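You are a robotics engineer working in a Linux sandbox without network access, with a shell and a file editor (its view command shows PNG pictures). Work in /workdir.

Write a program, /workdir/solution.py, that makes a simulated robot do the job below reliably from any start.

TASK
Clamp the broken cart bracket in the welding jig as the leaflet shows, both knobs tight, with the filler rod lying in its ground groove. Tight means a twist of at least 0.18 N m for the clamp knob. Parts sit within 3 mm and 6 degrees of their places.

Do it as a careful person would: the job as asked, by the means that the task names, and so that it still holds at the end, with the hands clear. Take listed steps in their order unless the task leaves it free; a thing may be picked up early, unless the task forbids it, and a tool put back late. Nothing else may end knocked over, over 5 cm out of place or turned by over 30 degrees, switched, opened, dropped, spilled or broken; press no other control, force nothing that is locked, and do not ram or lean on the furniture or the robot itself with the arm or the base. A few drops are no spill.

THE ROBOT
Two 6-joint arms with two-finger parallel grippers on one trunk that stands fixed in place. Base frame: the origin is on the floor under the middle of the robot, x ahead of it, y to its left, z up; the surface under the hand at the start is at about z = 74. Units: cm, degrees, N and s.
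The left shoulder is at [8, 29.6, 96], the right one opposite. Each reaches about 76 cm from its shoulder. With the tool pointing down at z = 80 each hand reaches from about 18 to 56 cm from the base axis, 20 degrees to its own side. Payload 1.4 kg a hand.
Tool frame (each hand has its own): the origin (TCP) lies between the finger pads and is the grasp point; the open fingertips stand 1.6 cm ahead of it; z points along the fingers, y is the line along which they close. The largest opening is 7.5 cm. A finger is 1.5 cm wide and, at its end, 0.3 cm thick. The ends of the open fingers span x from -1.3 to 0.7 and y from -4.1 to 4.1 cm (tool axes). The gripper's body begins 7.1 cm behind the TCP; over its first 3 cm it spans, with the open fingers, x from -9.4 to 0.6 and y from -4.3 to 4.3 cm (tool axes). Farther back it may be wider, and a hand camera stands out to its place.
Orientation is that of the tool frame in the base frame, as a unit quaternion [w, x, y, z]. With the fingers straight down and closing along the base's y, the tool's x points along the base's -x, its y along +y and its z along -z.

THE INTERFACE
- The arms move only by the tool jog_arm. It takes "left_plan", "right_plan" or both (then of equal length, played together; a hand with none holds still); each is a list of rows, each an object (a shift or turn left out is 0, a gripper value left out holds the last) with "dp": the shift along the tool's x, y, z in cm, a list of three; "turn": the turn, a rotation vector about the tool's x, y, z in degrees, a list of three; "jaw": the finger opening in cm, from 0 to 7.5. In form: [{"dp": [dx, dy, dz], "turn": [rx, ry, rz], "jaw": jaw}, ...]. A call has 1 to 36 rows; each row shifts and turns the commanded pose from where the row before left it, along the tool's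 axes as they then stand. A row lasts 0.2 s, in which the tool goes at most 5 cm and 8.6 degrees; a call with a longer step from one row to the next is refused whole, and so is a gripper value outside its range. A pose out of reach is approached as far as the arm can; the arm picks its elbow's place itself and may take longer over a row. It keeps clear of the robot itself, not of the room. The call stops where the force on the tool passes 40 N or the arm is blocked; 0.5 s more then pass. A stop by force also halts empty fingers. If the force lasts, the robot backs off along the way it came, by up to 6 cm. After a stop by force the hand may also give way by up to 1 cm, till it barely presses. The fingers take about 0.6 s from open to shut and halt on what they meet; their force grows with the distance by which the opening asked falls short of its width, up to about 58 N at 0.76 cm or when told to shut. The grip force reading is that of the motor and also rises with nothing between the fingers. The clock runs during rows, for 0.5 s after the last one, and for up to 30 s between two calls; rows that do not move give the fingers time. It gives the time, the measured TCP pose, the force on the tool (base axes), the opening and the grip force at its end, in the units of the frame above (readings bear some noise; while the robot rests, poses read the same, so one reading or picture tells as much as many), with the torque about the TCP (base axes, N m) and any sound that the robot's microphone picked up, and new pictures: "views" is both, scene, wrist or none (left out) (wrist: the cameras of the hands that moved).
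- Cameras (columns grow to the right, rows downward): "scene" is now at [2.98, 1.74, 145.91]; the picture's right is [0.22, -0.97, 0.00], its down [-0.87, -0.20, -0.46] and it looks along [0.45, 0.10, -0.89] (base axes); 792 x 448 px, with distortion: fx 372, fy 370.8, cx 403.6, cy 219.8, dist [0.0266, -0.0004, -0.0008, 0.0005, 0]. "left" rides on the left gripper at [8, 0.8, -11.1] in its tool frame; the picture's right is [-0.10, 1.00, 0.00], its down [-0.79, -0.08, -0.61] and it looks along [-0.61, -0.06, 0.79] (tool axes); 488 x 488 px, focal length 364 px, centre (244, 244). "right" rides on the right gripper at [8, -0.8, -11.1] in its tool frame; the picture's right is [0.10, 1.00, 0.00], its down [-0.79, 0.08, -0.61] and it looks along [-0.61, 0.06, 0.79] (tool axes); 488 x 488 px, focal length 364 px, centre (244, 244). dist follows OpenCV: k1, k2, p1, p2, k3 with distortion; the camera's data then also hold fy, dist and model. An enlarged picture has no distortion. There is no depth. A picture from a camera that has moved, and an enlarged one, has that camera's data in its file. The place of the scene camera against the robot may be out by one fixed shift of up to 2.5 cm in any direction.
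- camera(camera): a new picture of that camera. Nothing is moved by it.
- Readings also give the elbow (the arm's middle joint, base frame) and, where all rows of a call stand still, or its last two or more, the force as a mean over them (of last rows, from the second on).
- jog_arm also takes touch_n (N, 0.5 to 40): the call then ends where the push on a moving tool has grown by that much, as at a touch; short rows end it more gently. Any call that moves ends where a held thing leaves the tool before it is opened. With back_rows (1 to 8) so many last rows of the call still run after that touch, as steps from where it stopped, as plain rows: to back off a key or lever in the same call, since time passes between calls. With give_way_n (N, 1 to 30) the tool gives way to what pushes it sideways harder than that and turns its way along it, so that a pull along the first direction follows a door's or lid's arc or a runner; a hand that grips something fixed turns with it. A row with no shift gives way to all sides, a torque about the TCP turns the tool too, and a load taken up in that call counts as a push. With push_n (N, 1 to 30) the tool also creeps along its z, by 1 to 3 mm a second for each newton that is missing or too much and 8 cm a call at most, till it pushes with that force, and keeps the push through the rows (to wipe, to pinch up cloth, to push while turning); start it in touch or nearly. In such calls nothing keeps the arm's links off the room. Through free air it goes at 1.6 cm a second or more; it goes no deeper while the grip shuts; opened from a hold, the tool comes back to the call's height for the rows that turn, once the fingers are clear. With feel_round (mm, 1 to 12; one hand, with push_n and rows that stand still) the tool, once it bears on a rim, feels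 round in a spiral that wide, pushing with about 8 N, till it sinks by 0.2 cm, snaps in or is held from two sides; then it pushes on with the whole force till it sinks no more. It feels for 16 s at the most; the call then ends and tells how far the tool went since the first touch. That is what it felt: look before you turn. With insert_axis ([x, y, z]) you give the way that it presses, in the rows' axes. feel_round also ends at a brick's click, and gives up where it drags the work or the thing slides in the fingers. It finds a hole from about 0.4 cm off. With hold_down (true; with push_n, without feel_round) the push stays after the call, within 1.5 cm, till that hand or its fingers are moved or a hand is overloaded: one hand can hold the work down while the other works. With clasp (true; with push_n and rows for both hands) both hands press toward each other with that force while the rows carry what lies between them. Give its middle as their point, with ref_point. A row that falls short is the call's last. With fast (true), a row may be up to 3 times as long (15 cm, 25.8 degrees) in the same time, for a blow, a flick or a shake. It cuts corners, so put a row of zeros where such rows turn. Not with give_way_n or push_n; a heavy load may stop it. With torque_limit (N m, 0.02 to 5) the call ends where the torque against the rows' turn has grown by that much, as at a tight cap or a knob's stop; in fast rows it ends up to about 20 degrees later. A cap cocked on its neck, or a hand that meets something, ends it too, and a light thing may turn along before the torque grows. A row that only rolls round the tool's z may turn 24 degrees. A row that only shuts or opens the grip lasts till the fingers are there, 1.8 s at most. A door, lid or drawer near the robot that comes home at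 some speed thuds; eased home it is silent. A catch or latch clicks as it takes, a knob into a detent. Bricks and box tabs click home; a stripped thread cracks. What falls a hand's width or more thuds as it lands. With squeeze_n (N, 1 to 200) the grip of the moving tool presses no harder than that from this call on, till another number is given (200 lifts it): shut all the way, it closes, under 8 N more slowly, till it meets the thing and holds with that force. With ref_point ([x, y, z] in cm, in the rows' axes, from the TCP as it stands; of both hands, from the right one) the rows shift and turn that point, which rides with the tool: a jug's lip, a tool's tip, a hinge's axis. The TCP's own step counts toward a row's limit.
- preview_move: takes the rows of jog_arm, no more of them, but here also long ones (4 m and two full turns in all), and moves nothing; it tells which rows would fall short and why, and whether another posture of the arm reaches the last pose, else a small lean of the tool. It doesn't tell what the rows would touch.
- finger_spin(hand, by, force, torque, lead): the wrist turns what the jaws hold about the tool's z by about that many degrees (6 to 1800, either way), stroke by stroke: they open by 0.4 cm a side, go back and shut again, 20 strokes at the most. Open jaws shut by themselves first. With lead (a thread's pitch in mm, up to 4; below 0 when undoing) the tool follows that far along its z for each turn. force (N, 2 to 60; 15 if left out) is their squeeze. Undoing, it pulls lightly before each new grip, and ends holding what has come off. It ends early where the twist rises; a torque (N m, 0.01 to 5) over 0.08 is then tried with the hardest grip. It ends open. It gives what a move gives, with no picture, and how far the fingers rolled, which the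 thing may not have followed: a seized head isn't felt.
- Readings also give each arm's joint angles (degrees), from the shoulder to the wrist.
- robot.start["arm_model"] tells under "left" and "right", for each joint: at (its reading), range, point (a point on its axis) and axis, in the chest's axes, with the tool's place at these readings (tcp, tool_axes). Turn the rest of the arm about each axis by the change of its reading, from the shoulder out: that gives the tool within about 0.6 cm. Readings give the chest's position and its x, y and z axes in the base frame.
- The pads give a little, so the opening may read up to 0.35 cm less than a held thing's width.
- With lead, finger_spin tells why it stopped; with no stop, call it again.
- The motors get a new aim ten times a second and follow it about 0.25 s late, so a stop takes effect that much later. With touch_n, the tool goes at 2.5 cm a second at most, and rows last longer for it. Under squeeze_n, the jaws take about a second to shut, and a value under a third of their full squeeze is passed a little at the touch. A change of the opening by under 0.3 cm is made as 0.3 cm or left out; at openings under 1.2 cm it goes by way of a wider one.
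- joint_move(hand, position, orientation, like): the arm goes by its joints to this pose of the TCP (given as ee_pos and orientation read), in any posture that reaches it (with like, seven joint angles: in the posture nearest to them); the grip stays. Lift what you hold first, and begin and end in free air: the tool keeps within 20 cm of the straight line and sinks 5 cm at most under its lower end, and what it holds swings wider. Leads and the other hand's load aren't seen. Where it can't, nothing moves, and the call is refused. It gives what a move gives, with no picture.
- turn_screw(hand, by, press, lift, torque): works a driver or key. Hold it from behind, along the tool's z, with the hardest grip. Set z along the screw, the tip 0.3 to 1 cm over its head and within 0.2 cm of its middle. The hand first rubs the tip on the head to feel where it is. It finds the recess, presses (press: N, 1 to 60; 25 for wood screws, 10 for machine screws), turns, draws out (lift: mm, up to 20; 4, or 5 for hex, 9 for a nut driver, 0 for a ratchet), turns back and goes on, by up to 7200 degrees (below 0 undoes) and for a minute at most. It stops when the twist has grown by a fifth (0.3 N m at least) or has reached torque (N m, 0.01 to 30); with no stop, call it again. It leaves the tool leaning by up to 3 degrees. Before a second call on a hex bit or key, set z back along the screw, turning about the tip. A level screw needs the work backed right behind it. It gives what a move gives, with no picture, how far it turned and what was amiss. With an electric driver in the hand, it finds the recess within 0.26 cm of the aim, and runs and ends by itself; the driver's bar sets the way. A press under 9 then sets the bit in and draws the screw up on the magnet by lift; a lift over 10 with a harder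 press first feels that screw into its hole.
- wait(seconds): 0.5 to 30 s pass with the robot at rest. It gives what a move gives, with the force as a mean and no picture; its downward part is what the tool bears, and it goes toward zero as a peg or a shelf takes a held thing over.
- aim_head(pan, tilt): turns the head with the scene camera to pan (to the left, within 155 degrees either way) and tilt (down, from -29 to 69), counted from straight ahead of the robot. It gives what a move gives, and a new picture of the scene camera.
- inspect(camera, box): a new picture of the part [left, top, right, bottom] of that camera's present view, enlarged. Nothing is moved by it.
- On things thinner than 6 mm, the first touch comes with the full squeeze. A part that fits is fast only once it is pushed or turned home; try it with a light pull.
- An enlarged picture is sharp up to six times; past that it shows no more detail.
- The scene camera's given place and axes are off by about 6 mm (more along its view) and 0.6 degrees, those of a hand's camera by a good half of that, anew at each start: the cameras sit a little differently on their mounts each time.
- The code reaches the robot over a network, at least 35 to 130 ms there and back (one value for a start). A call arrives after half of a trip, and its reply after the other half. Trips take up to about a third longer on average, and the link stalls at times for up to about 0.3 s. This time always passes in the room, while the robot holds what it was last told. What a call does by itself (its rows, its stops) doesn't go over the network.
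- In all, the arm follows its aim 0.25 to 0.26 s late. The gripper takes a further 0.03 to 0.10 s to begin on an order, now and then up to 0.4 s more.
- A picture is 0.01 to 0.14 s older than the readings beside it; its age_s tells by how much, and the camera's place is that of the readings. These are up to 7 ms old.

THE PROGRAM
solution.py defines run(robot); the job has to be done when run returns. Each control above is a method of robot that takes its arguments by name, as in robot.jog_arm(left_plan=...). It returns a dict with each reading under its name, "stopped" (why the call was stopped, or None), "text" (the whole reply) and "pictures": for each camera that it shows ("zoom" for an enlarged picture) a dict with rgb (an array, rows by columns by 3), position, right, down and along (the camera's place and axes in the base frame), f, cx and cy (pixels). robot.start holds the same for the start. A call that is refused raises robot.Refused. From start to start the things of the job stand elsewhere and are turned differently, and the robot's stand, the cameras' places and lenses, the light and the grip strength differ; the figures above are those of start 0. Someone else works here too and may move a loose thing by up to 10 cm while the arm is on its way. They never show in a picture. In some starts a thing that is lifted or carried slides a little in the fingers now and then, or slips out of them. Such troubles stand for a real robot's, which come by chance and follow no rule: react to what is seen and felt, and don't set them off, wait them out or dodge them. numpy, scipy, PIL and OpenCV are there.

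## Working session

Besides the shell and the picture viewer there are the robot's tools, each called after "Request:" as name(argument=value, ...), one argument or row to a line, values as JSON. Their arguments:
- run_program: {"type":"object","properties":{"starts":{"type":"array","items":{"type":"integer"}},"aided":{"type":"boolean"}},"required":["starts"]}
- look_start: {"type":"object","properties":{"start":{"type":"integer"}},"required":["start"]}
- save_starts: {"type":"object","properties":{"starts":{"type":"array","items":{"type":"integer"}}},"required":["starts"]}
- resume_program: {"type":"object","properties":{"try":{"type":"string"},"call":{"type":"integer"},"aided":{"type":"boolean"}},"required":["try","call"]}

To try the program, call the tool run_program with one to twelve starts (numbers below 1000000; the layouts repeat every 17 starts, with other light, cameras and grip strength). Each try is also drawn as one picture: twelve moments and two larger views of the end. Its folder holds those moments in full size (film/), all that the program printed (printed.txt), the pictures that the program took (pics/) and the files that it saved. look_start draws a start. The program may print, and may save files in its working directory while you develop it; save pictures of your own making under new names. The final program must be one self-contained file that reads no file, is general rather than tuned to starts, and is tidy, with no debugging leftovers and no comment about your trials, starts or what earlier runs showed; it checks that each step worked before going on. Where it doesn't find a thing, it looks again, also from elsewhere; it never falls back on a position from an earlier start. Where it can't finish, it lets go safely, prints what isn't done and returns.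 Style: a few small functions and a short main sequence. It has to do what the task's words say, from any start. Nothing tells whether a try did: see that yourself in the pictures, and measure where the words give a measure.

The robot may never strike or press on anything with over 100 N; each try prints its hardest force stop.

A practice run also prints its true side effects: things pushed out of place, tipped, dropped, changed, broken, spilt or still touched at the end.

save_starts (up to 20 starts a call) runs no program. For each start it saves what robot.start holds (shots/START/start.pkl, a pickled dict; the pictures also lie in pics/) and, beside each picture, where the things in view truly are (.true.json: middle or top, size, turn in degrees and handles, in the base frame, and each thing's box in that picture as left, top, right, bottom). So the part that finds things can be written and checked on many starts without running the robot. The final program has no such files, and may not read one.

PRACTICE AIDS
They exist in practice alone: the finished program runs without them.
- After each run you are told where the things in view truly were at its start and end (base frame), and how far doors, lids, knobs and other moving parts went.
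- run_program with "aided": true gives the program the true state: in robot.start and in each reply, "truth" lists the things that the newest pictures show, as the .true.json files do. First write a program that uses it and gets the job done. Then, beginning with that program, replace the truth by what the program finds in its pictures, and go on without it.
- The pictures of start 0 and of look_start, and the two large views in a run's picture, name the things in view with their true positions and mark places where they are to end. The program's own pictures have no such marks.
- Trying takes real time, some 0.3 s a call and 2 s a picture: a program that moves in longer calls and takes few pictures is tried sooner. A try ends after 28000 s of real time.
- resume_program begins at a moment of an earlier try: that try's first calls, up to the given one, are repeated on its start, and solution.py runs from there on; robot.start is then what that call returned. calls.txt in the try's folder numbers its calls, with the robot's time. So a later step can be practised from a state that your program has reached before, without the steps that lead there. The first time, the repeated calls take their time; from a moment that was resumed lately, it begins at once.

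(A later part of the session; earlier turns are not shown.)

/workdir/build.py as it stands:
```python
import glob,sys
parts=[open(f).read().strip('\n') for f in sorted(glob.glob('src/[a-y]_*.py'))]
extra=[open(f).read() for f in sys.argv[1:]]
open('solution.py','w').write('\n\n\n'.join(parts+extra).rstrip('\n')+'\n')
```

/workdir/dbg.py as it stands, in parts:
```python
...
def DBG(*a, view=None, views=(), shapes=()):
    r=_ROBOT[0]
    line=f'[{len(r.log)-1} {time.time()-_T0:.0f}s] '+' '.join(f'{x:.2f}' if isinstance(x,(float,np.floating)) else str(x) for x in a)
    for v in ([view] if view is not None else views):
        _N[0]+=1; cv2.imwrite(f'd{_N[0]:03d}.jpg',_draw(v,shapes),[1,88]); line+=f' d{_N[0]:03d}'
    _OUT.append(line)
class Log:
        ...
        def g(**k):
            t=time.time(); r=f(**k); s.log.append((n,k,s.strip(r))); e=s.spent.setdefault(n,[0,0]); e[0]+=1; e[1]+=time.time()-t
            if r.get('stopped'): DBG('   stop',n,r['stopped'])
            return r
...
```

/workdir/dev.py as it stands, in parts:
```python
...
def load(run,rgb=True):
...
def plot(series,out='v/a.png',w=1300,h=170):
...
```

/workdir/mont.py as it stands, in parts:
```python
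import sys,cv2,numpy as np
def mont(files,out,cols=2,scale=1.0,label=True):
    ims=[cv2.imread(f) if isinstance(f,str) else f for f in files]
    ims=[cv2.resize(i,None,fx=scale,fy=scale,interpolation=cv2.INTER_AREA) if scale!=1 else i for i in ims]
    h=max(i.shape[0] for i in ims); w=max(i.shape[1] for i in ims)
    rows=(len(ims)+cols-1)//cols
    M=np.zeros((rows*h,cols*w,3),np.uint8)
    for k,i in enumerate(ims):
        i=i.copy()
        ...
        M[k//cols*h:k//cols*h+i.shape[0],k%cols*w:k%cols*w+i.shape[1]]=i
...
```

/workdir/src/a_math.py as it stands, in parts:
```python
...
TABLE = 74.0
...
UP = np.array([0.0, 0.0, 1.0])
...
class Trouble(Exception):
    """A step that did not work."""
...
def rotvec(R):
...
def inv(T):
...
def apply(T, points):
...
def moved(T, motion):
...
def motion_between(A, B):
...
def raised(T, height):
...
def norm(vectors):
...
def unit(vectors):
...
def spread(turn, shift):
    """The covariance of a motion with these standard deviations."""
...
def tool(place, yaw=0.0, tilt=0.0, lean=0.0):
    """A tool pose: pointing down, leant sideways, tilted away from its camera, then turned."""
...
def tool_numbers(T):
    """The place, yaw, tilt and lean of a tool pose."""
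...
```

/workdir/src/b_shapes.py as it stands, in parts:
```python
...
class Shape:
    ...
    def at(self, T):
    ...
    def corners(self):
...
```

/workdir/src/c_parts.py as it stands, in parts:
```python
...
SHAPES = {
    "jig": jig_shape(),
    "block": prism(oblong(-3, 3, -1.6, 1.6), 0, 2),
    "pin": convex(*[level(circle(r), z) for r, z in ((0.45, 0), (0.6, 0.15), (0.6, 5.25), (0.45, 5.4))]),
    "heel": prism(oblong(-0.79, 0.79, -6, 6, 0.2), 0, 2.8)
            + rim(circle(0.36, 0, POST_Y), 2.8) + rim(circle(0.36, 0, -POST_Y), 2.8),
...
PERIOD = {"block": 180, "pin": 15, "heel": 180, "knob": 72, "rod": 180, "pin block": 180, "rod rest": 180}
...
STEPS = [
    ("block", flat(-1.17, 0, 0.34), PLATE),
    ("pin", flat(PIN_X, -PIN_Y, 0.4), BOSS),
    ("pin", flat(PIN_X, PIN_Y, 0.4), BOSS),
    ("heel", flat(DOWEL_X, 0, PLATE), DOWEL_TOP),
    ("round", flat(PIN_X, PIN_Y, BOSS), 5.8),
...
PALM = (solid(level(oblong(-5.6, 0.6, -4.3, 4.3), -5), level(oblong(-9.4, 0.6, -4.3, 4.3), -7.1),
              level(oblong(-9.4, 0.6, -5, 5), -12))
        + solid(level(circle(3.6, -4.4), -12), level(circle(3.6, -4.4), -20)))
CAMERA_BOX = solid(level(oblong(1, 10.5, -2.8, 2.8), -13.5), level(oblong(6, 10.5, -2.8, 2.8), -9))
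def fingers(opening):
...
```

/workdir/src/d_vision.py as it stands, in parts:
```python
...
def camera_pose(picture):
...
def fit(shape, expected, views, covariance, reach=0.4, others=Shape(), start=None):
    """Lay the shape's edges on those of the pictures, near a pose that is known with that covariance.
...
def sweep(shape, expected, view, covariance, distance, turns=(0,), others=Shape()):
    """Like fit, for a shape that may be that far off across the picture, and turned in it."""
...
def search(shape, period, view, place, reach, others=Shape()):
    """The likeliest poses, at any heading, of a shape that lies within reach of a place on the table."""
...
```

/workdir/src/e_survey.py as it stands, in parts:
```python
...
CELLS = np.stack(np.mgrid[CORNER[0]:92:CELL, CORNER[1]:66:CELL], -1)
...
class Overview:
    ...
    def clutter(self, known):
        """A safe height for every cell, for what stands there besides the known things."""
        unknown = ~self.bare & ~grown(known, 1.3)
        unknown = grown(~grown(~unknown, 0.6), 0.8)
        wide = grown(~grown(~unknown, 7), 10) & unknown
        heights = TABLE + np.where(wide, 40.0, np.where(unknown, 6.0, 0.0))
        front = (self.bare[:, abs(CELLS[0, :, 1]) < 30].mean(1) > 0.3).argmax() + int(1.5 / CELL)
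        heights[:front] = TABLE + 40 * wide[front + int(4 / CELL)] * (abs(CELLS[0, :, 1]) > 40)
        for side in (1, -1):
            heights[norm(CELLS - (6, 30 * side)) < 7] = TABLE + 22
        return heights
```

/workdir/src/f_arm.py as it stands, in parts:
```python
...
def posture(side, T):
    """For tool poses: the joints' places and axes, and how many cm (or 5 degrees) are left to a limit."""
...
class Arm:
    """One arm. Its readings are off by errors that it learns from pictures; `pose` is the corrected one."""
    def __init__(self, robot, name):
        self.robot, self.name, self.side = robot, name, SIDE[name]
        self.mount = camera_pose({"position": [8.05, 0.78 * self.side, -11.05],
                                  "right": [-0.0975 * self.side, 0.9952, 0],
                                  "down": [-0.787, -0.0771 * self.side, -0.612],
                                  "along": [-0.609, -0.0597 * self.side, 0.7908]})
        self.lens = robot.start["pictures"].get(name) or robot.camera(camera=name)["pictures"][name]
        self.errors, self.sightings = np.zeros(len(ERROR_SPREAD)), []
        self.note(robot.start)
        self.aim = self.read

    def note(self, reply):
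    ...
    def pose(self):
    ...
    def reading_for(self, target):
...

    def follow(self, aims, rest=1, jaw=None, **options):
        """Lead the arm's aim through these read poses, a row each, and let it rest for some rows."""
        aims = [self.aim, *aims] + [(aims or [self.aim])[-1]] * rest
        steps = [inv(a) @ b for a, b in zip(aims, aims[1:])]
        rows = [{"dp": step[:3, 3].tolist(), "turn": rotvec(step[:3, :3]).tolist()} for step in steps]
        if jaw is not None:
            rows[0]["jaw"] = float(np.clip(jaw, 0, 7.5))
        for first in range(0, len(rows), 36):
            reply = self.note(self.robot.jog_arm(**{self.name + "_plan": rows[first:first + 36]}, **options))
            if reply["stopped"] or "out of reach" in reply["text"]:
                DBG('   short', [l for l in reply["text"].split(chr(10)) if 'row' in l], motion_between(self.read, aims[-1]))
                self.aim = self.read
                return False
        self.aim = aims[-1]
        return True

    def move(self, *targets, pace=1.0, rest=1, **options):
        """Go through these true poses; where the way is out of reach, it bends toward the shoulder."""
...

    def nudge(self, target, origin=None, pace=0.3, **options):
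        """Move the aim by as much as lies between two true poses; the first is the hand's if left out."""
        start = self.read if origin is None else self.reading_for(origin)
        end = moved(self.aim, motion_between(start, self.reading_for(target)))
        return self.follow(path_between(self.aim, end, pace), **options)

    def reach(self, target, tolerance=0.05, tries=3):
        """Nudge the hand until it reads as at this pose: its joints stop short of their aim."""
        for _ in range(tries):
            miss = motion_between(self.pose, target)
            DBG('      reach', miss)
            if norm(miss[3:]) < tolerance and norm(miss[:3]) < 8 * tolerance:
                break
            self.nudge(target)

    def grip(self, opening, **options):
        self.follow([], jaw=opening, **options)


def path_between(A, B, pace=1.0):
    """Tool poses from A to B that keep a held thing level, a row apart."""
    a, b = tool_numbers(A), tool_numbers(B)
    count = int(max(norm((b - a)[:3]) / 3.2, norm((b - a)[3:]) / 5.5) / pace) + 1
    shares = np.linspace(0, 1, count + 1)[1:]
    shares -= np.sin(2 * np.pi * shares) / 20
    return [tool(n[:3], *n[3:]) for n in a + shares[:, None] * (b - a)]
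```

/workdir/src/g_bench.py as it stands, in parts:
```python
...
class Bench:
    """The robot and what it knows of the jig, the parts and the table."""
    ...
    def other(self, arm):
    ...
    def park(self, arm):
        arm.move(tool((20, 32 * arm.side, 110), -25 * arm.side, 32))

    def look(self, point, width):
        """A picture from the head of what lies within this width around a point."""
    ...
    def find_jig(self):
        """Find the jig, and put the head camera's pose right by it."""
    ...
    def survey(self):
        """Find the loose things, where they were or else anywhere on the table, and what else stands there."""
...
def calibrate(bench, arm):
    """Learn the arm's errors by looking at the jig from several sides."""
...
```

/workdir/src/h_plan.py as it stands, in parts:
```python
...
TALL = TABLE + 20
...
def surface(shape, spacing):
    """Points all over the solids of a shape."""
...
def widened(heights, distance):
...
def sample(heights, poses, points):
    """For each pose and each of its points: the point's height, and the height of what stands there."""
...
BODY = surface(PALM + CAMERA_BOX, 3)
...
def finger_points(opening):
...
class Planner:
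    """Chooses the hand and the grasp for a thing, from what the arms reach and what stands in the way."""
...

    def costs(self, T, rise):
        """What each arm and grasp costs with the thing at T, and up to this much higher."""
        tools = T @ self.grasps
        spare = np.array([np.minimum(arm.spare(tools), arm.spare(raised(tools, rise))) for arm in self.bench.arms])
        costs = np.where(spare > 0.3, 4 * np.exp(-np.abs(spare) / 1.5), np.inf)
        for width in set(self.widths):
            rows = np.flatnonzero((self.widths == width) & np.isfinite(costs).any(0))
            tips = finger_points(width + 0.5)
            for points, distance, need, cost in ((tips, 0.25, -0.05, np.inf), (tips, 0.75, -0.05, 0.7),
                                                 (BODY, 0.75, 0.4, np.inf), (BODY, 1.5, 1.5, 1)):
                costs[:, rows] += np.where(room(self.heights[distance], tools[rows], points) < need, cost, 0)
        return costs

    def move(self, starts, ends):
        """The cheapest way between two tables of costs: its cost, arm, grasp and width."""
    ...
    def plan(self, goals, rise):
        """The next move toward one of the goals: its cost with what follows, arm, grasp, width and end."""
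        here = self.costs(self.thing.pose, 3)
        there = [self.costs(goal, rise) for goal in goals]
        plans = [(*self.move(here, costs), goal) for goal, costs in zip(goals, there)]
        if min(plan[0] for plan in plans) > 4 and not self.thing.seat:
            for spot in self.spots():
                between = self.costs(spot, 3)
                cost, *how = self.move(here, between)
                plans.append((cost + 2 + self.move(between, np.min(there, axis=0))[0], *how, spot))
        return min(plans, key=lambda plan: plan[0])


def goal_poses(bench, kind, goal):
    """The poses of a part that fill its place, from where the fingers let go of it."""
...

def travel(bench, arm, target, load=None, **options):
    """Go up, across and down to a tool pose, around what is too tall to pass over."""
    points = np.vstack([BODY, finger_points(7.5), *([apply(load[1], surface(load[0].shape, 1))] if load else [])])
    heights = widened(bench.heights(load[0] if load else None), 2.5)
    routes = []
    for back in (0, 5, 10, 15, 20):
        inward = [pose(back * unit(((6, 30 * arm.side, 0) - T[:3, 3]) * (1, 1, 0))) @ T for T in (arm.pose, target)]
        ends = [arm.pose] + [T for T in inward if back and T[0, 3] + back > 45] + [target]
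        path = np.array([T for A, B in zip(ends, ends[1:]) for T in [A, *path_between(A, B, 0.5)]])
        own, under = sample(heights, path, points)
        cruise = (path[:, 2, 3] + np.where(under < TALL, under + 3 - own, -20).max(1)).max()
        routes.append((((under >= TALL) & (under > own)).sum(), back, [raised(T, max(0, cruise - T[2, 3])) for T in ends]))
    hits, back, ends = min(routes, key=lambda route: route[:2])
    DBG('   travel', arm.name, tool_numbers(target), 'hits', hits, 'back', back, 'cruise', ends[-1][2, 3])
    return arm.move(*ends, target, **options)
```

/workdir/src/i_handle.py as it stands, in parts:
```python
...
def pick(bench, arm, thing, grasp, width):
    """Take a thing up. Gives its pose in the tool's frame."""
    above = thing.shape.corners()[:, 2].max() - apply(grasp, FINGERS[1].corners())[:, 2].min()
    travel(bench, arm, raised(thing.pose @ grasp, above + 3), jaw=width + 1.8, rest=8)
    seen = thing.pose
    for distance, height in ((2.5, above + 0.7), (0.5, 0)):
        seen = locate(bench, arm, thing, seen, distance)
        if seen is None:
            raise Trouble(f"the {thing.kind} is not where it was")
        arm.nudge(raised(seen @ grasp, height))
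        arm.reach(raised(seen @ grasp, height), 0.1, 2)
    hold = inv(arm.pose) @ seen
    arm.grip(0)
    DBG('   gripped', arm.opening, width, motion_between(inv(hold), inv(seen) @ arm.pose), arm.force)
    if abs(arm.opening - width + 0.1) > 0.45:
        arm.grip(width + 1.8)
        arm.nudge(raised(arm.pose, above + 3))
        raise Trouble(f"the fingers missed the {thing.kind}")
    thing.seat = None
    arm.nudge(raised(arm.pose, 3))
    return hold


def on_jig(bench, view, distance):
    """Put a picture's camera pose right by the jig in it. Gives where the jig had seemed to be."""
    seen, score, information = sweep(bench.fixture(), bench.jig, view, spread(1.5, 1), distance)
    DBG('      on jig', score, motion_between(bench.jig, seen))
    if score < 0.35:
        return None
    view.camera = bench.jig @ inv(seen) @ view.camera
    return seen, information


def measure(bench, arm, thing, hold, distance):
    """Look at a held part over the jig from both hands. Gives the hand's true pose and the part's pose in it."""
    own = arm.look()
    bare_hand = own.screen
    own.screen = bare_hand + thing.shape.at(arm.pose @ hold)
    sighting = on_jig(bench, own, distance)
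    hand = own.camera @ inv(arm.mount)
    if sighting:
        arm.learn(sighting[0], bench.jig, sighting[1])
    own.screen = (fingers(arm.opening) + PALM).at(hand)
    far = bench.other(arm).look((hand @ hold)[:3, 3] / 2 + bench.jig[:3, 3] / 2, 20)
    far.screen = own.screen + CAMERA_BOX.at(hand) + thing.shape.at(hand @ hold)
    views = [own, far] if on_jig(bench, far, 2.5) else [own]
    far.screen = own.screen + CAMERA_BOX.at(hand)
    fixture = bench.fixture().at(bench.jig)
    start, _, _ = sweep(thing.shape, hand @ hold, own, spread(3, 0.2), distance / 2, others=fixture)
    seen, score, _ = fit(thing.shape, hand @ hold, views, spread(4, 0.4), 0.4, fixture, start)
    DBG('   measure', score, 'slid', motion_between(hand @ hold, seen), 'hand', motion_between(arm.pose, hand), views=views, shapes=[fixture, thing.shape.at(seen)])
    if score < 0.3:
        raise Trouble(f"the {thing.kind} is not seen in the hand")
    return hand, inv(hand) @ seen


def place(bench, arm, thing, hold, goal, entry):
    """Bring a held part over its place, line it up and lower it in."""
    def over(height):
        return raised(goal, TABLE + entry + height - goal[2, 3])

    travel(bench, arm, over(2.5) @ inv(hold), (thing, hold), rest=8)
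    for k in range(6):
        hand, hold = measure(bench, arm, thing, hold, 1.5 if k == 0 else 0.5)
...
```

View /workdir/v/a.png

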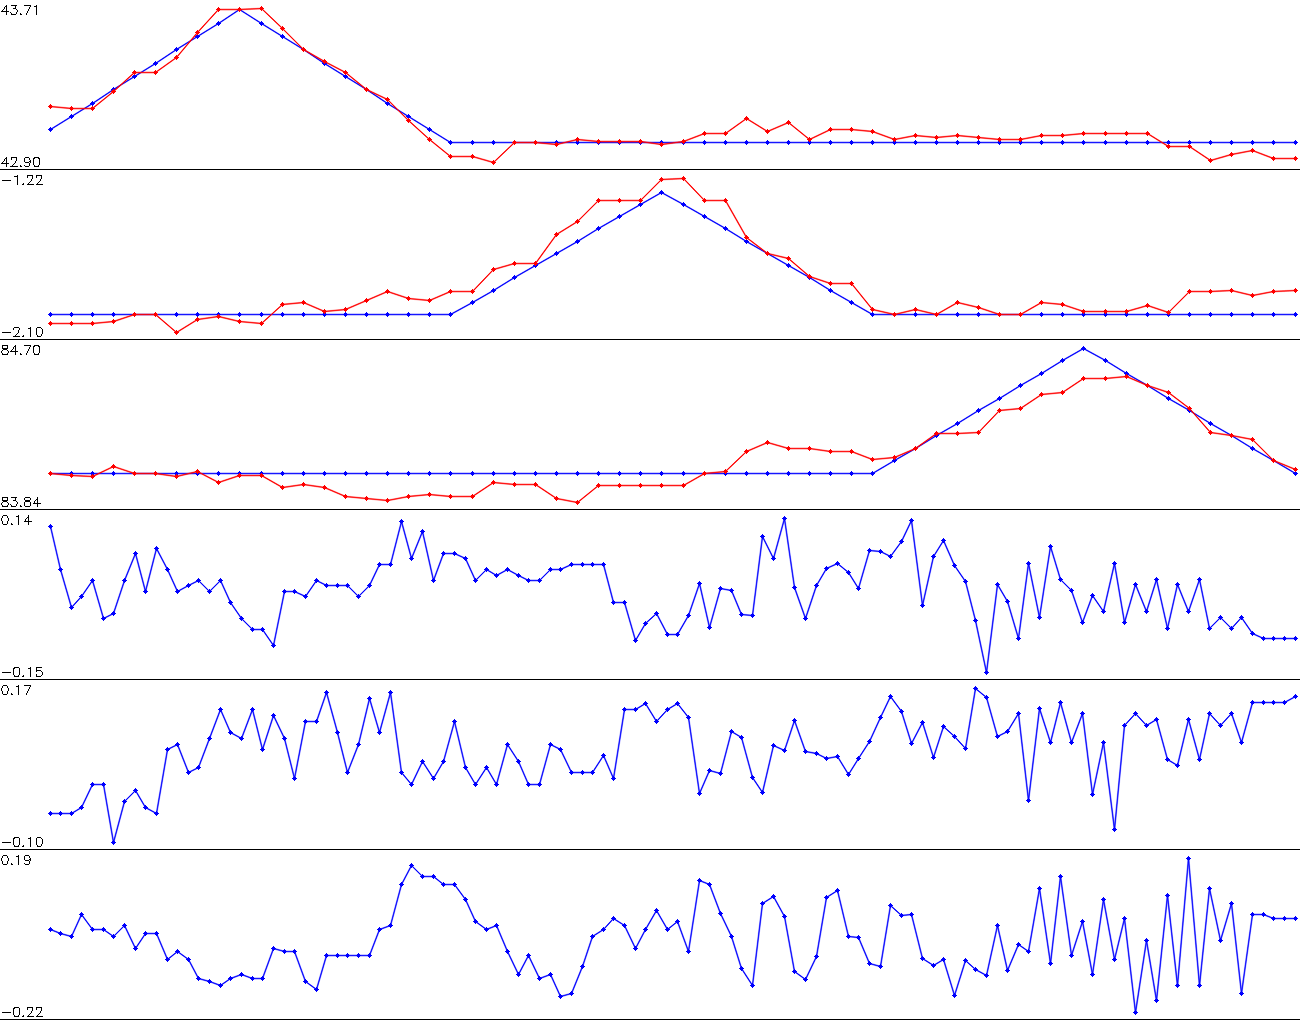

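```bash
cd /workdir && python3 - <<'E'
s=open('src/g_bench.py').read()
s=s.replace("tool((20, 32 * arm.side, 110), -25 * arm.side, 32))","tool((22, 32 * arm.side, 107), -25 * arm.side, 36), rest=4)")
open('src/g_bench.py','w').write(s)
E
cat > x3.py <<'E'

@logged
def run(robot):
    bench=Bench(robot); arm=bench.arms[0]
    for a in bench.arms: bench.park(a)
    bench.find_jig(); calibrate(bench,arm)
    data=[]; rng=np.random.default_rng(0)
    T=bench.jig@tool((-2,0,8),-20,25); arm.move(T,rest=8); last=[bench.jig]
    def step(d,tag,**k):
        arm.follow(path_between(arm.aim,moved(arm.aim,np.r_[0,0,0,d]),k.pop('pace',0.3)),**k)
        v=arm.look(); seen,s,_=fit(SHAPES['jig'],bench.jig,[v],spread(2,1),0.5,start=last[0]); last[0]=seen
        data.append((tag,arm.aim,arm.read,bench.jig@inv(seen)@arm.pose,arm.pose))
    for ax in range(3):
        for s in (1,-1):
            for k in range(10): step(np.eye(3)[ax]*s*0.06,f'ramp{ax}{s}')
    for k in range(8):
        step(np.array([0,0,1.]),'vup'); step(np.array([0,0,-1.]),'vdown',pace=0.1)
    for k in range(4): step(np.zeros(3),'still',rest=5)
    pickle.dump(data,open('fric.pkl','wb'))
E
python3 build.py dbg.py x3.py
```

```text
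(no output)
```

Request:
run_program(
  starts=[15],
)

```text
start 15: the program ran to its end; ended at 127 s after 185 calls; force stops 0; side effects: none; picture: runs/013_start15/film.png
truly, at the start (base frame, cm): backing block middle [37.3, 20.6, 75.0], turned -6.0 degrees; heel bar middle [28.1, -33.4, 75.4], turned 13.0 degrees; locating pin middle [58.6, 19.6, 77.2], turned -70.0 degrees; round bracket half middle [28.9, -1.4, 75.0], turned -77.0 degrees; square bracket half middle [28.5, -43.7, 75.0], turned -166.0 degrees; clamp strap middle [29.8, 10.1, 74.5], turned -171.0 degrees; clamp strap middle [43.2, 11.0, 74.5], turned -59.0 degrees; filler rod middle [26.6, -19.5, 75.6], turned -68.0 degrees; clamp knob middle [29.9, -11.7, 75.1], turned 1.0 degrees; clamp knob middle [51.8, -34.0, 75.1], turned 97.0 degrees; rod rest middle [26.6, -19.5, 74.8], turned -68.0 degrees; pin block middle [57.8, 21.7, 75.1], turned -70.0 degrees
truly, at the end (base frame, cm): backing block middle [37.3, 20.6, 75.0], turned -6.0 degrees; heel bar middle [28.1, -33.4, 75.4], turned 13.0 degrees; locating pin middle [57.1, 23.8, 77.2], turned -70.0 degrees; locating pin middle [58.6, 19.6, 77.2], turned -70.0 degrees; round bracket half middle [28.9, -1.4, 75.0], turned -77.0 degrees; square bracket half middle [28.5, -43.7, 75.0], turned -166.0 degrees; clamp strap middle [29.8, 10.1, 74.5], turned -171.0 degrees; clamp strap middle [43.2, 11.0, 74.5], turned -59.0 degrees; filler rod middle [26.6, -19.5, 75.6], turned -68.0 degrees; clamp knob middle [29.9, -11.7, 75.1], turned 1.0 degrees; clamp knob middle [51.8, -34.0, 75.1], turned 97.0 degrees; rod rest middle [26.6, -19.5, 74.8], turned -68.0 degrees; weld set-up leaflet middle [74.0, -3.4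, 87.3], turned -95.0 degrees; pin block middle [57.8, 21.7, 75.1], turned -70.0 degrees; drink holder middle [27.5, -58.8, 76.8], turned -90.0 degrees; console lid middle [36.5, -54.5, 75.2], turned -90.0 degrees
```

```bash
cd /workdir && cat > t11.py <<'E'
from dev import *
D=pickle.load(open('runs/013_start15/fric.pkl','rb'))
a,r,t,p=[np.array([d[k][:3,3] for d in D]) for k in (1,2,3,4)]
a+=(p-r).mean(0); a+=(p-a).mean(0); t+=(p-t).mean(0)
plot([[a[:60,j],p[:60,j],t[:60,j]] for j in range(3)]+[[0*a[:,j],p[:,j]-a[:,j],t[:,j]-a[:,j]] for j in range(3)])
print((p-a).std(0),(t-a).std(0),(t-p).std(0))
E
python3 t11.py; grep short runs/013_start15/dbg.txt
```

```text
[0.06 0.06 0.12] [0.09 0.09 0.14] [0.06 0.06 0.03]
```

View /workdir/v/a.png

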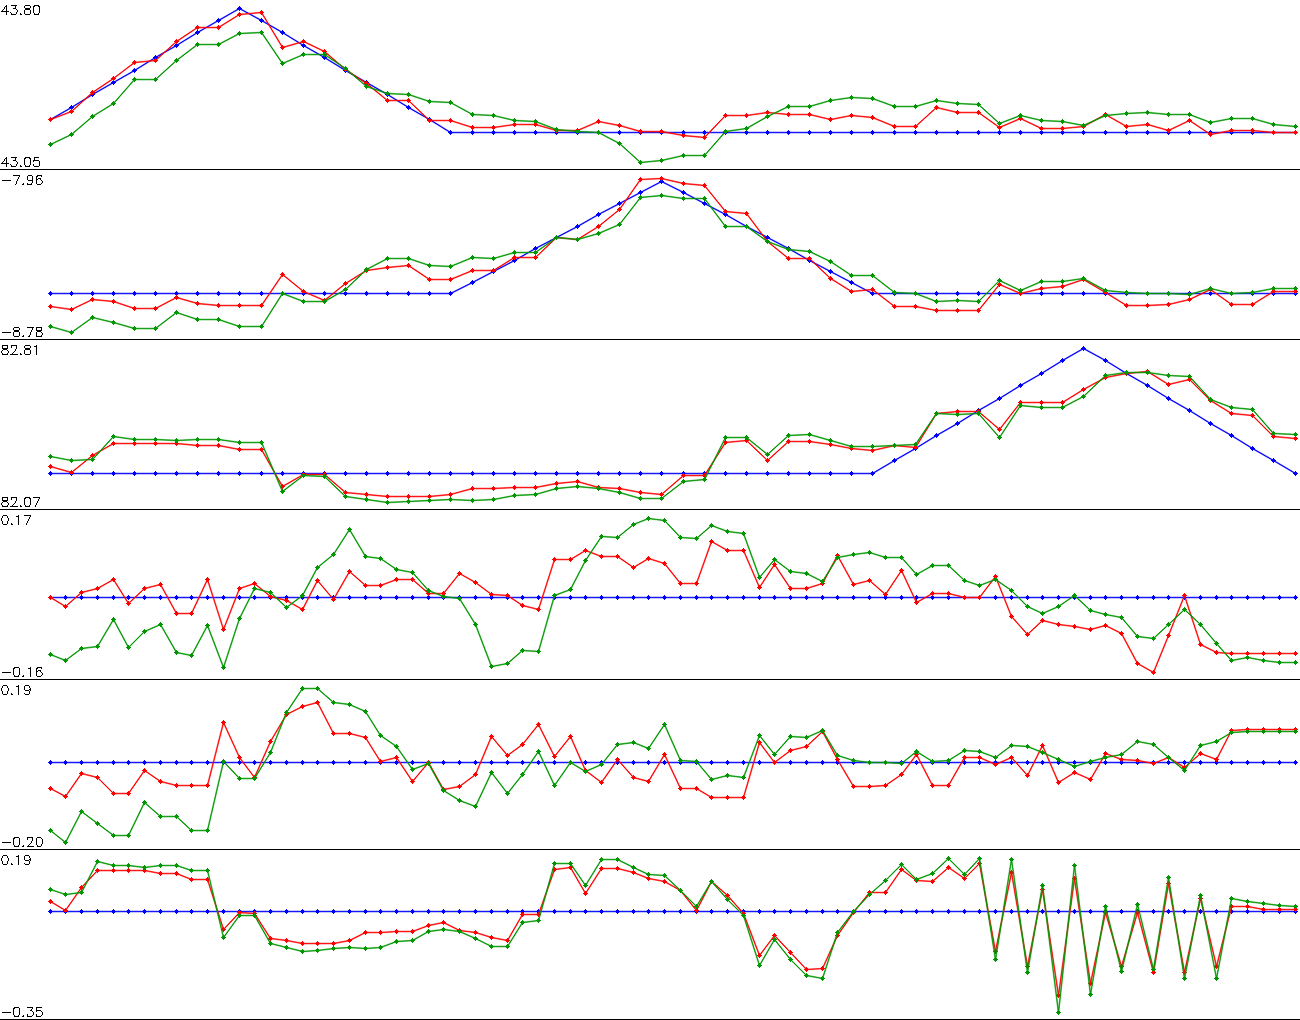

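```bash
cd /workdir
cat > x3.py <<'E'

def rows_to(A,B):
    S=inv(A)@B; return {"dp":S[:3,3].tolist(),"turn":rotvec(S[:3,:3]).tolist()}
@logged
def run(robot):
    arm=Arm(robot,'left'); res=[]; rng=np.random.default_rng(0)
    while len(res)<260:
        y,z,yaw,tilt=rng.uniform(-5,50),rng.choice([75.5,77,79,82,86,90]),rng.uniform(-125,100),rng.uniform(-30,45)
        Ts=[tool((x,y,z),yaw,tilt) for x in np.arange(35,17.4,-0.5)][:35]
        if posture(1,np.array(Ts[:26]))[2].min()<0.5: continue
        r=robot.preview_move(left_plan=[rows_to(a,b) for a,b in zip([arm.read]+Ts,Ts)])
        res.append((Ts,r['text']))
    pickle.dump(res,open('prev.pkl','wb'))
E
python3 build.py dbg.py x3.py
```

```text
(no output)
```

Request:
run_program(
  starts=[15],
)

```text
start 15: the program ran to its end; ended at 12 s after 260 calls; force stops 0; side effects: none; picture: runs/014_start15/film.png
truly, at the start (base frame, cm): backing block middle [37.3, 20.6, 75.0], turned -6.0 degrees; heel bar middle [28.1, -33.4, 75.4], turned 13.0 degrees; locating pin middle [58.6, 19.6, 77.2], turned -70.0 degrees; round bracket half middle [28.9, -1.4, 75.0], turned -77.0 degrees; square bracket half middle [28.5, -43.7, 75.0], turned -166.0 degrees; clamp strap middle [29.8, 10.1, 74.5], turned -171.0 degrees; clamp strap middle [43.2, 11.0, 74.5], turned -59.0 degrees; filler rod middle [26.6, -19.5, 75.6], turned -68.0 degrees; clamp knob middle [29.9, -11.7, 75.1], turned 1.0 degrees; clamp knob middle [51.8, -34.0, 75.1], turned 97.0 degrees; rod rest middle [26.6, -19.5, 74.8], turned -68.0 degrees; pin block middle [57.8, 21.7, 75.1], turned -70.0 degrees
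truly, at the end (base frame, cm): backing block middle [37.3, 20.6, 75.0], turned -6.0 degrees; heel bar middle [28.1, -33.4, 75.4], turned 13.0 degrees; locating pin middle [58.6, 19.6, 77.2], turned -70.0 degrees; round bracket half middle [28.9, -1.4, 75.0], turned -77.0 degrees; square bracket half middle [28.5, -43.7, 75.0], turned -166.0 degrees; clamp strap middle [29.8, 10.1, 74.5], turned -171.0 degrees; clamp strap middle [43.2, 11.0, 74.5], turned -59.0 degrees; filler rod middle [26.6, -19.5, 75.6], turned -68.0 degrees; clamp knob middle [29.9, -11.7, 75.1], turned 1.0 degrees; clamp knob middle [51.8, -34.0, 75.1], turned 97.0 degrees; rod rest middle [26.6, -19.5, 74.8], turned -68.0 degrees; pin block middle [57.8, 21.7, 75.1], turned -70.0 degrees
```

```bash
cd /workdir && cat > t10.py <<'E'
from dev import *
import re
from scipy.optimize import least_squares
R=pickle.load(open('runs/014_start15/prev.pkl','rb')); B=[]; F=[]; other=[]
for Ts,t in R:
    m=re.search(r"row (\d+): ([^;]*)",t)
    if not m: F+=Ts[::4]; continue
    k=int(m[1])-1
    if 'body' in m[2] and k>0: B.append(Ts[k]); F+=Ts[:k][::-3]
    else: other.append((k,m[2],tool_numbers(Ts[k])))
print(len(B),len(F),len(other)); 
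for o in [o for o in other if 'at its end' not in o[1]][:12]: print(o)
B=np.array(B); F=np.array(F)
def gap(p,T):
    S=p[2:].reshape(-1,4); P=np.einsum('nij,kj->nki',T[:,:3,:3],np.c_[S[:,0],S[:,1],S[:,2]])+T[:,None,:3,3]
    d=np.stack([P[...,0]-p[0],P[...,2]-p[1]],-1)
    return (norm(np.maximum(d,0))+np.minimum(d.max(-1),0)-S[:,3]).min(1)
p0=np.r_[14.6,85, 8,0,-11,3.5, -7,2.5,-9,4, -7,-2.5,-9,4, -1,2.5,-9,4, -1,-2.5,-9,4, 0,0,0,3]
r=least_squares(lambda p:np.r_[gap(p,B)+0.2,np.minimum(gap(p,F),0),(p-p0)*0.05],p0,loss='soft_l1',f_scale=.3)
print(r.x[:2],r.x[2:].reshape(-1,4)); g=gap(r.x,B); print(np.percentile(g,[0,5,25,50,75,95,100]),np.percentile(gap(r.x,F),[0,1,5]))
for k in np.argsort(-g)[:10]: print(tool_numbers(B[k]),g[k])
E
python3 t10.py
```

```text
188 2153 16
(0, 'the arm would meet the other arm', array([ 35.  ,  -1.03,  82.  , -12.51,  25.81,   0.  ]))
(1, 'the arm would meet the other arm', array([ 34.5 ,  -0.94,  82.  , -17.86,   2.14,   0.  ]))
(0, 'the arm would meet the other arm', array([ 35.  ,   2.  ,  77.  , -61.98, -15.7 ,   0.  ]))
(0, 'the arm would meet the other arm', array([35.  , -4.33, 82.  , 35.42, 23.76, -0.  ]))
(28, 'the arm would meet the other arm', array([ 21.  ,  -1.  ,  82.  ,   5.49, -15.67,  -0.  ]))
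(12, 'the arm would meet the other arm', array([  29.  ,    2.87,   77.  , -121.91,    2.54,    0.  ]))
(1, 'the arm would meet the other arm', array([  34.5 ,    1.7 ,   90.  , -107.8 ,   10.07,    0.  ]))
(2, 'the arm would meet the other arm', array([ 34.  ,   3.44,  90.  , -74.23,   4.01,  -0.  ]))
(0, 'the arm would meet the other arm', array([ 35.  ,  -4.23,  75.5 , -88.73,  -3.47,   0.  ]))
(0, 'the arm would meet the other arm', array([ 35.  ,  -0.85,  82.  , -51.46,  12.78,   0.  ]))
(9, 'the arm would meet the other arm', array([ 30.5 ,   4.56,  86.  , -38.1 ,  -8.19,  -0.  ]))
(0, 'the arm would meet the other arm', array([ 35.  ,  -4.99,  82.  , -16.43,  15.6 ,  -0.  ]))
[18.49 88.38] [[  6.94   1.13 -14.93  -1.05]
 [ -7.16   1.21  -8.94   2.75]
 [ -7.06  -0.57  -8.89   3.39]
 [  0.01   5.04  -4.99  -1.45]
 [ -0.42  -4.71  -5.63  -0.77]
 [ -1.71   0.29  -0.55   1.88]]
[-2.17 -0.74 -0.3  -0.06  0.24  2.05  6.9 ] [-2.88 -0.63  0.23]
[25.5  22.36 90.   -5.9  28.93 -0.  ] 6.896102823236173
[24.   26.81 86.   -6.64  9.26 -0.  ] 5.259201232523374
[24.   32.53 86.    4.9   8.7   0.  ] 5.214189287754461
[ 23.    22.49  90.   -29.32  16.52   0.  ] 4.628379611390399
[29.   11.02 82.   -6.23 34.    0.  ] 3.165078678575633
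[ 23.    29.6   86.   -25.92  41.59  -0.  ] 2.883365576075901
[ 24.5   28.59  77.   -38.86  12.43   0.  ] 2.754585285042673
[ 28.    27.69  82.   -36.89  36.77   0.  ] 2.47295941598177
[25.    5.9  77.   52.49 15.5   0.  ] 2.200736029128912
[25.   32.62 82.   60.35 37.26  0.  ] 2.073667551984176
```

```bash
cd /workdir && tail -1 runs/014_start15/dbg.txt && python3 - <<'E'
s=open('src/f_arm.py').read()
a=s.index("    def follow(self"); b=s.index("    def nudge(self")
s=s[:a]+'''    def reaches(self, aims):
        """Whether the arm can go through these read poses."""
        rows = rows_through([self.read, *aims[:-1:1 + len(aims) // 30], aims[-1]])
        return "short" not in self.robot.preview_move(**{self.name + "_plan": rows})["text"]

    def follow(self, aims, rest=1, jaw=None, **options):
        """Lead the arm's aim through these read poses, a row each, and let it rest for some rows."""
        aims = [self.aim, *aims] + [(aims or [self.aim])[-1]] * rest
        rows = rows_through(aims)
        if jaw is not None:
            rows[0]["jaw"] = float(np.clip(jaw, 0, 7.5))
        for first in range(0, len(rows), 36):
            reply = self.note(self.robot.jog_arm(**{self.name + "_plan": rows[first:first + 36]}, **options))
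            if reply["stopped"] or "out of reach" in reply["text"]:
                DBG('   short', [l for l in reply["text"].split(chr(10)) if 'row' in l], motion_between(self.read, aims[-1]))
                self.aim = self.read
                return False
        self.aim = aims[-1]
        return True

    def way(self, targets, pace=1.0):
        """The aims that lead through these true poses; where they are out of reach, they bend toward the shoulder."""
        ends = [self.read] + [self.reading_for(T) for T in targets]
        aims = [aim for A, B in zip(ends, ends[1:]) for aim in path_between(A, B, pace)]
        for aim in aims[:-1]:
            inward = 0.2 * unit((self.base - aim[:3, 3]) * [1, 1, 0])
            while posture(self.side, aim)[2] < min(0.6, posture(self.side, pose(inward) @ aim)[2]):
                aim[:3, 3] += inward
        return aims

    def move(self, *targets, pace=1.0, **options):
        self.aim = self.read
        return self.follow(self.way(targets, pace), **options)

'''+s[b:]
a=s.index("    def reach(self"); b=s.index("    def grip(self")
s=s[:a]+s[b:]
s=s.replace('''        self.mount = camera_pose(''','''        self.base = np.array([6.0, 30.0 * self.side, 96.0])
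        self.mount = camera_pose(''')
s=s.replace('''def path_between(A, B, pace=1.0):''','''def rows_through(poses):
    steps = [inv(A) @ B for A, B in zip(poses, poses[1:])]
    return [{"dp": step[:3, 3].tolist(), "turn": rotvec(step[:3, :3]).tolist()} for step in steps]


def path_between(A, B, pace=1.0):''')
open('src/f_arm.py','w').write(s)

s=open('src/e_survey.py').read()
s=s.replace('''        for side in (1, -1):
            heights[norm(CELLS - (6, 30 * side)) < 7] = TABLE + 22
''','')
open('src/e_survey.py','w').write(s)

s=open('src/h_plan.py').read()
a=s.index("def travel(")
s=s[:a]+'''def travel(bench, arm, target, load=None, **options):
    """Go up, across and down to a tool pose, around what is too tall to pass over. A load is a thing and its hold."""
    def between(T, near, far):
        out = (T[:3, 3] - arm.base) * (1, 1, 0)
        return pose(unit(out) * np.clip(norm(out), near, far) - out) @ T

    points = np.vstack([BODY, finger_points(7.5), *([apply(load[1], surface(load[0].shape, 1))] if load else [])])
    heights = widened(bench.heights(load[0] if load else None), 2.5)
    routes = []
    for limits in ((), (30, 54), (34, 47), (36, 40)):
        ends = [arm.pose, *(between(T, *limits) for T in (arm.pose, target) if limits), target]
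        path = np.array([T for A, B in zip(ends, ends[1:]) for T in [A, *path_between(A, B, 0.5)]])
        own, under = sample(heights, path, points)
        cruise = (path[:, 2, 3] + np.where(under < TALL, under + 3 - own, -20).max(1)).max()
        hits = ((under >= TALL) & (under > own)).any(1).sum()
        routes.append((hits, [raised(T, max(0, cruise - T[2, 3])) for T in ends] + [target]))
    for hits, ends in sorted(routes, key=lambda route: route[0]):
        DBG('   travel', arm.name, tool_numbers(target), 'hits', hits, len(ends), 'cruise', ends[-2][2, 3])
        if arm.reaches(arm.way(ends)):
            if arm.move(*ends, **options):
                return
            break
    raise Trouble(f"the {arm.name} arm did not get to where it should")
'''
s=s.replace('''        return costs

    def move(''','''        for side, k in np.argwhere(np.isfinite(costs) & (sample(self.heights[0.25], tools, BODY)[0].min(1) < 99)
                                   & ((BODY @ tools[:, 0, :3].T).min(0) + tools[:, 0, 3] < 22)):
            arm = self.bench.arms[side]
            if not (ask and arm.reaches([pose((-0.8, 0, z)) @ arm.reading_for(tools[k]) for z in (9, 4, -0.3)])):
                costs[side, k] = np.inf
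        return costs

    def move(''')
s=s.replace("(sample(self.heights[0.25], tools, BODY)[0].min(1) < 99)\n                                   & ((BODY @ tools[:, 0, :3].T).min(0) + tools[:, 0, 3] < 22)):","near_trunk):")
s=s.replace("        for side, k in np.argwhere(","        near_trunk = (BODY @ tools[:, 0, :3].T).min(0) + tools[:, 0, 3] < 22\n        for side, k in np.argwhere(")
s=s.replace("def costs(self, T, rise):","def costs(self, T, rise, ask=True):")
s=s.replace("between = self.costs(spot, 3)","between = self.costs(spot, 3, ask=False)")
open('src/h_plan.py','w').write(s)

s=open('src/i_handle.py').read()
s=s.replace('''        arm.nudge(raised(seen @ grasp, height))
        arm.reach(raised(seen @ grasp, height), 0.1, 2)
''','''        arm.nudge(raised(seen @ grasp, height))
    if norm(motion_between(arm.pose, seen @ grasp)[3:]) > 0.15:
        arm.nudge(seen @ grasp)
''')
a=s.index("def on_jig(")
s=s[:a]+'''def on_jig(bench, view, distance):
    """Put a picture's camera pose right by the jig in it. Gives where the jig had seemed to be."""
    seen, score, information = sweep(bench.fixture(), bench.jig, view, spread(1.5, 1), distance)
    if score < 0.35:
        DBG('      NOT on jig', score, view=view, shapes=[bench.fixture().at(seen)])
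        return None
    view.camera = bench.jig @ inv(seen) @ view.camera
    return seen, information


def sight_hand(bench, arm, held, distance=0.5):
    """The true pose of a hand over the jig, with this shape in it, and the picture that shows it."""
    view = arm.look()
    view.screen += held.at(arm.pose)
    on_jig(bench, view, distance)
    hand = view.camera @ inv(arm.mount)
    view.screen = (fingers(arm.opening) + PALM).at(hand)
    return hand, view


def measure(bench, arm, thing, hold):
    """Look at a held part over the jig from both hands. Gives the hand's true pose and the part's pose in it."""
    hand, own = sight_hand(bench, arm, thing.shape.at(hold), 1.5)
    far = bench.other(arm).look((hand @ hold)[:3, 3] / 2 + bench.jig[:3, 3] / 2, 20)
    far.screen = own.screen + CAMERA_BOX.at(hand) + thing.shape.at(hand @ hold)
    views = [own, far] if on_jig(bench, far, 2.5) else [own]
    far.screen = own.screen + CAMERA_BOX.at(hand)
    fixture = bench.fixture().at(bench.jig)
    start, _, _ = sweep(thing.shape, hand @ hold, own, spread(3, 0.2), 0.8, others=fixture)
    seen, score, _ = fit(thing.shape, hand @ hold, views, spread(4, 0.4), 0.3, fixture, start)
    DBG('   measure', score, 'slid', motion_between(hand @ hold, seen), 'hand', motion_between(arm.pose, hand), views=views, shapes=[fixture, thing.shape.at(seen)])
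    if score < 0.3:
        raise Trouble(f"the {thing.kind} is not seen in the hand")
    return hand, inv(hand) @ seen


def line_up(bench, arm, thing, hand, hold, target):
    """Bring a held part to a pose over the jig. Gives the hand's true pose."""
    lever = 0.5 * norm(thing.shape.corners()[:, :2]).max()
    for k in range(8):
        miss = motion_between(hand @ hold, target)
        miss[2] *= PERIOD.get(thing.kind, 360) > 90
        off = norm(miss[3:5]) + lever * np.radians(abs(miss[2]))
        DBG('      miss', miss, off)
        if off < 0.05 + 0.01 * k and abs(miss[5]) < 0.25 and norm(miss[:2]) < 0.8:
            break
        gain = 1 if norm(miss[3:]) > 0.5 else np.r_[0.7, 0.7, 0.8, 0.8, 0.8, 0.4]
        arm.nudge(arm.pose @ inv(hand) @ moved(hand @ hold, gain * miss) @ inv(hold))
        hand, _ = sight_hand(bench, arm, thing.shape.at(hold))
    return hand


def sink(arm, depth):
    start = arm.pose
    arm.nudge(raised(start, -depth), start, pace=0.1)
    DBG('      sink', depth, motion_between(start, arm.pose), arm.force, arm.moment)


def feel_in(arm, push=10):
    down = (arm.read[:3, :3].T @ arm.read[:3, :3] @ arm.pose[:3, :3].T @ -UP).tolist()
    start = arm.pose
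    reply = arm.note(arm.robot.jog_arm(**{arm.name + "_plan": [{}] * 2}, push_n=push, feel_round=4, insert_axis=down))
    arm.aim = arm.read
    DBG('      feel', motion_between(start, arm.pose), arm.force, reply['text'][:400])


def enter(bench, arm, thing, hold, goal, entry, offset=(0, 0, 0)):
    """Start a held part into its place. Gives the hand's true pose and the part's pose in it."""
    def over(height):
        return raised(goal, TABLE + entry + height - goal[2, 3])

    travel(bench, arm, over(2.5) @ inv(hold), (thing, hold), rest=8)
    for attempt in range(3):
        hand, hold = measure(bench, arm, thing, hold)
        hand = line_up(bench, arm, thing, hand, hold, pose(offset) @ over(0.4))
        sink(arm, (hand @ hold)[2, 3] - over(-0.7)[2, 3])
        for felt in (False, True):
            if felt:
                feel_in(arm)
            hand, _ = sight_hand(bench, arm, thing.shape.at(hold))
            DBG('      at', motion_between(over(0), hand @ hold))
            if (hand @ hold)[2, 3] < over(-0.35)[2, 3]:
                return hand, hold
        arm.nudge(raised(arm.pose, 2.5))
        offset = (0, 0, 0)
    raise Trouble(f"the {thing.kind} does not go in")


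def place(bench, arm, thing, hold, goal, entry, offset=(0, 0, 0)):
    hand, hold = enter(bench, arm, thing, hold, goal, entry, offset)
    depth, start = (hand @ hold)[2, 3] - goal[2, 3] + 0.1, arm.pose[2, 3]
    steps = int(depth / 0.8) + 1
    for k in range(steps):
        sink(arm, depth / steps)
        if arm.pose[2, 3] > start - (k + 1) * depth / steps + 0.6:
            break
    hand, _ = sight_hand(bench, arm, thing.shape.at(hold))
    DBG('      down', motion_between(goal, hand @ hold))
    arm.grip(arm.opening + 0.9)
    arm.nudge(raised(arm.pose, 7))
    thing.pose, thing.placed = goal, True


def put_down(bench, arm, thing, hold, spot):
    """Set a held thing on the table."""
    travel(bench, arm, raised(spot, 2) @ inv(hold), (thing, hold), rest=6)
    view = arm.look()
    seen, score, _ = sweep(thing.shape, arm.pose @ hold, view, spread(3, 0.15), 0.8)
    DBG('   put down', score, motion_between(arm.pose @ hold, seen), view=view, shapes=[thing.shape.at(seen)])
    hold = inv(arm.pose) @ seen if score > 0.4 else hold
    arm.nudge(raised(spot, 0.6) @ inv(hold))
    sink(arm, 0.9)
    arm.grip(arm.opening + 1.5)
    arm.nudge(raised(arm.pose, 6))
    thing.pose = spot
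'''
open('src/i_handle.py','w').write(s)
E
cat > x2.py <<'E'

def do_step(bench,kind,goal,entry,offset=(0,0,0)):
    for _ in range(3):
        bench.survey()
        goals=goal_poses(bench,kind,goal)
        plans=[(Planner(bench,t).plan(goals,entry+1.5+TABLE-goals[0][2,3]),t) for t in bench.things if t.kind==kind and not t.placed and t.pose is not None]
        (c,arm,g,w,end),t=min(plans,key=lambda p:p[0][0])
        DBG('STEP',kind,arm.name,c,tool_numbers(t.pose@g),tool_numbers(end@g))
        if not np.isfinite(c): return
        hold=pick(bench,arm,t,g,w)
        if not any(end is q for q in goals):
            put_down(bench,arm,t,hold,end); bench.park(arm); continue
        place(bench,arm,t,hold,end,entry,offset)
        t.pose=bench.jig@goal
        bench.park(arm)
        v=bench.other(arm).look(bench.jig[:3,3]+2*UP,20); on_jig(bench,v,2.5)
        t.placed=False; F=bench.fixture().at(bench.jig); t.placed=True
        T,s,_=fit(t.shape,t.pose,[v,bench.look(bench.jig[:3,3]+2*UP,19)],spread(2,.3),0.5,F)
        DBG('SEATED',kind,s,motion_between(t.pose,T),view=v,shapes=[F,t.shape.at(T)])
        return
@logged
def run(robot):
    bench=Bench(robot)
    for a in bench.arms: bench.park(a)
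    bench.find_jig()
    for a in bench.arms:
        calibrate(bench,a); bench.park(a)
    for kind,goal,entry in STEPS[:8]:
        do_step(bench,kind,goal,entry,(0.17,0.17,0) if bench.jig[1,3]>0 else (0,0,0))
E
python3 build.py dbg.py x2.py
```

```text
[260 55s] spent {'preview_move': (260, 53)}
```

Request:
run_program(
  starts=[15,5],
)

```text
start 15: the program ran to its end; ended at 357 s after 404 calls; force stops 0; side effects: none; picture: runs/015_start15/film.png
truly, at the start (base frame, cm): backing block middle [37.3, 20.6, 75.0], turned -6.0 degrees; heel bar middle [28.1, -33.4, 75.4], turned 13.0 degrees; locating pin middle [58.6, 19.6, 77.2], turned -70.0 degrees; round bracket half middle [28.9, -1.4, 75.0], turned -77.0 degrees; square bracket half middle [28.5, -43.7, 75.0], turned -166.0 degrees; clamp strap middle [29.8, 10.1, 74.5], turned -171.0 degrees; clamp strap middle [43.2, 11.0, 74.5], turned -59.0 degrees; filler rod middle [26.6, -19.5, 75.6], turned -68.0 degrees; clamp knob middle [29.9, -11.7, 75.1], turned 1.0 degrees; clamp knob middle [51.8, -34.0, 75.1], turned 97.0 degrees; rod rest middle [26.6, -19.5, 74.8], turned -68.0 degrees; pin block middle [57.8, 21.7, 75.1], turned -70.0 degrees
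truly, at the end (base frame, cm): backing block middle [42.6, -8.0, 75.4], turned 90.0 degrees; heel bar middle [48.3, -8.1, 77.0], turned 90.0 degrees; locating pin middle [42.5, -16.5, 77.1], turned -105.0 degrees; locating pin middle [42.5, 0.5, 77.1], turned -105.0 degrees; round bracket half middle [42.5, -2.5, 77.4], turned -90.0 degrees; square bracket half middle [42.6, -13.6, 77.4], turned -90.0 degrees; clamp strap middle [45.4, -3.8, 78.9], turned -91.0 degrees; clamp strap middle [45.4, -12.2, 78.9], turned -90.0 degrees; filler rod middle [26.6, -19.5, 75.6], turned -68.0 degrees; clamp knob middle [29.9, -11.7, 75.1], turned 1.0 degrees; clamp knob middle [51.8, -34.0, 75.1], turned 97.0 degrees; rod rest middle [26.6, -19.5, 74.8], turned -68.0 degrees; drink holder middle [27.5, -58.8, 76.8], turned -90.0 degrees; console lid middle [36.5, -54.5, 75.2], turned -90.0 degrees; ball cup middle [44.5, -50.5, 75.1], turned -90.0 degrees

start 5: the program ran to its end; ended at 566 s after 488 calls; force stops 0; side effects: none; picture: runs/015_start5/film.png
truly, at the start (base frame, cm): backing block middle [25.7, 26.8, 75.0], turned -3.0 degrees; heel bar middle [57.4, -0.5, 75.4], turned 73.0 degrees; locating pin middle [59.5, 37.1, 77.2], turned -77.0 degrees; locating pin middle [60.5, 32.8, 77.2], turned -77.0 degrees; round bracket half middle [55.4, 19.0, 75.0], turned -78.0 degrees; square bracket half middle [38.3, -21.2, 75.0], turned 45.0 degrees; clamp strap middle [38.1, 44.5, 74.5], turned -131.0 degrees; clamp strap middle [27.1, 37.2, 74.5], turned 117.0 degrees; filler rod middle [26.2, -12.9, 75.6], turned -122.0 degrees; clamp knob middle [48.3, -22.2, 75.1], turned 141.0 degrees; clamp knob middle [29.5, 6.1, 75.1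], turned -144.0 degrees; rod rest middle [26.2, -12.9, 74.8], turned -122.0 degrees; pin block middle [60.0, 34.9, 75.1], turned -77.0 degrees
truly, at the end (base frame, cm): backing block middle [42.6, 6.9, 75.4], turned 90.0 degrees; heel bar middle [48.3, 6.9, 77.0], turned 90.0 degrees; locating pin middle [42.5, -1.5, 77.1], turned -136.0 degrees; locating pin middle [42.6, 15.6, 77.1], turned -90.0 degrees; round bracket half middle [42.6, 12.5, 77.4], turned -90.0 degrees; square bracket half middle [42.5, 1.6, 77.4], turned -90.0 degrees; clamp strap middle [45.4, 2.8, 78.9], turned -91.0 degrees; clamp strap middle [45.4, 11.2, 78.9], turned -91.0 degrees; filler rod middle [26.2, -12.9, 75.6], turned -122.0 degrees; clamp knob middle [48.3, -22.2, 75.1], turned 141.0 degrees; clamp knob middle [29.5, 6.1, 75.1], turned -144.0 degrees; drink holder middle [27.5, -43.8, 76.8], turned -90.0 degrees; console lid middle [36.5, -39.5, 75.2], turned -90.0 degrees; rod rest middle [26.2, -12.9, 74.8], turned -122.0 degrees; ball cup middle [44.5, -35.5, 75.1], turned -90.0 degrees; stem cap middle [26.5, -55.5, 74.7], turned -90.0 degrees
```

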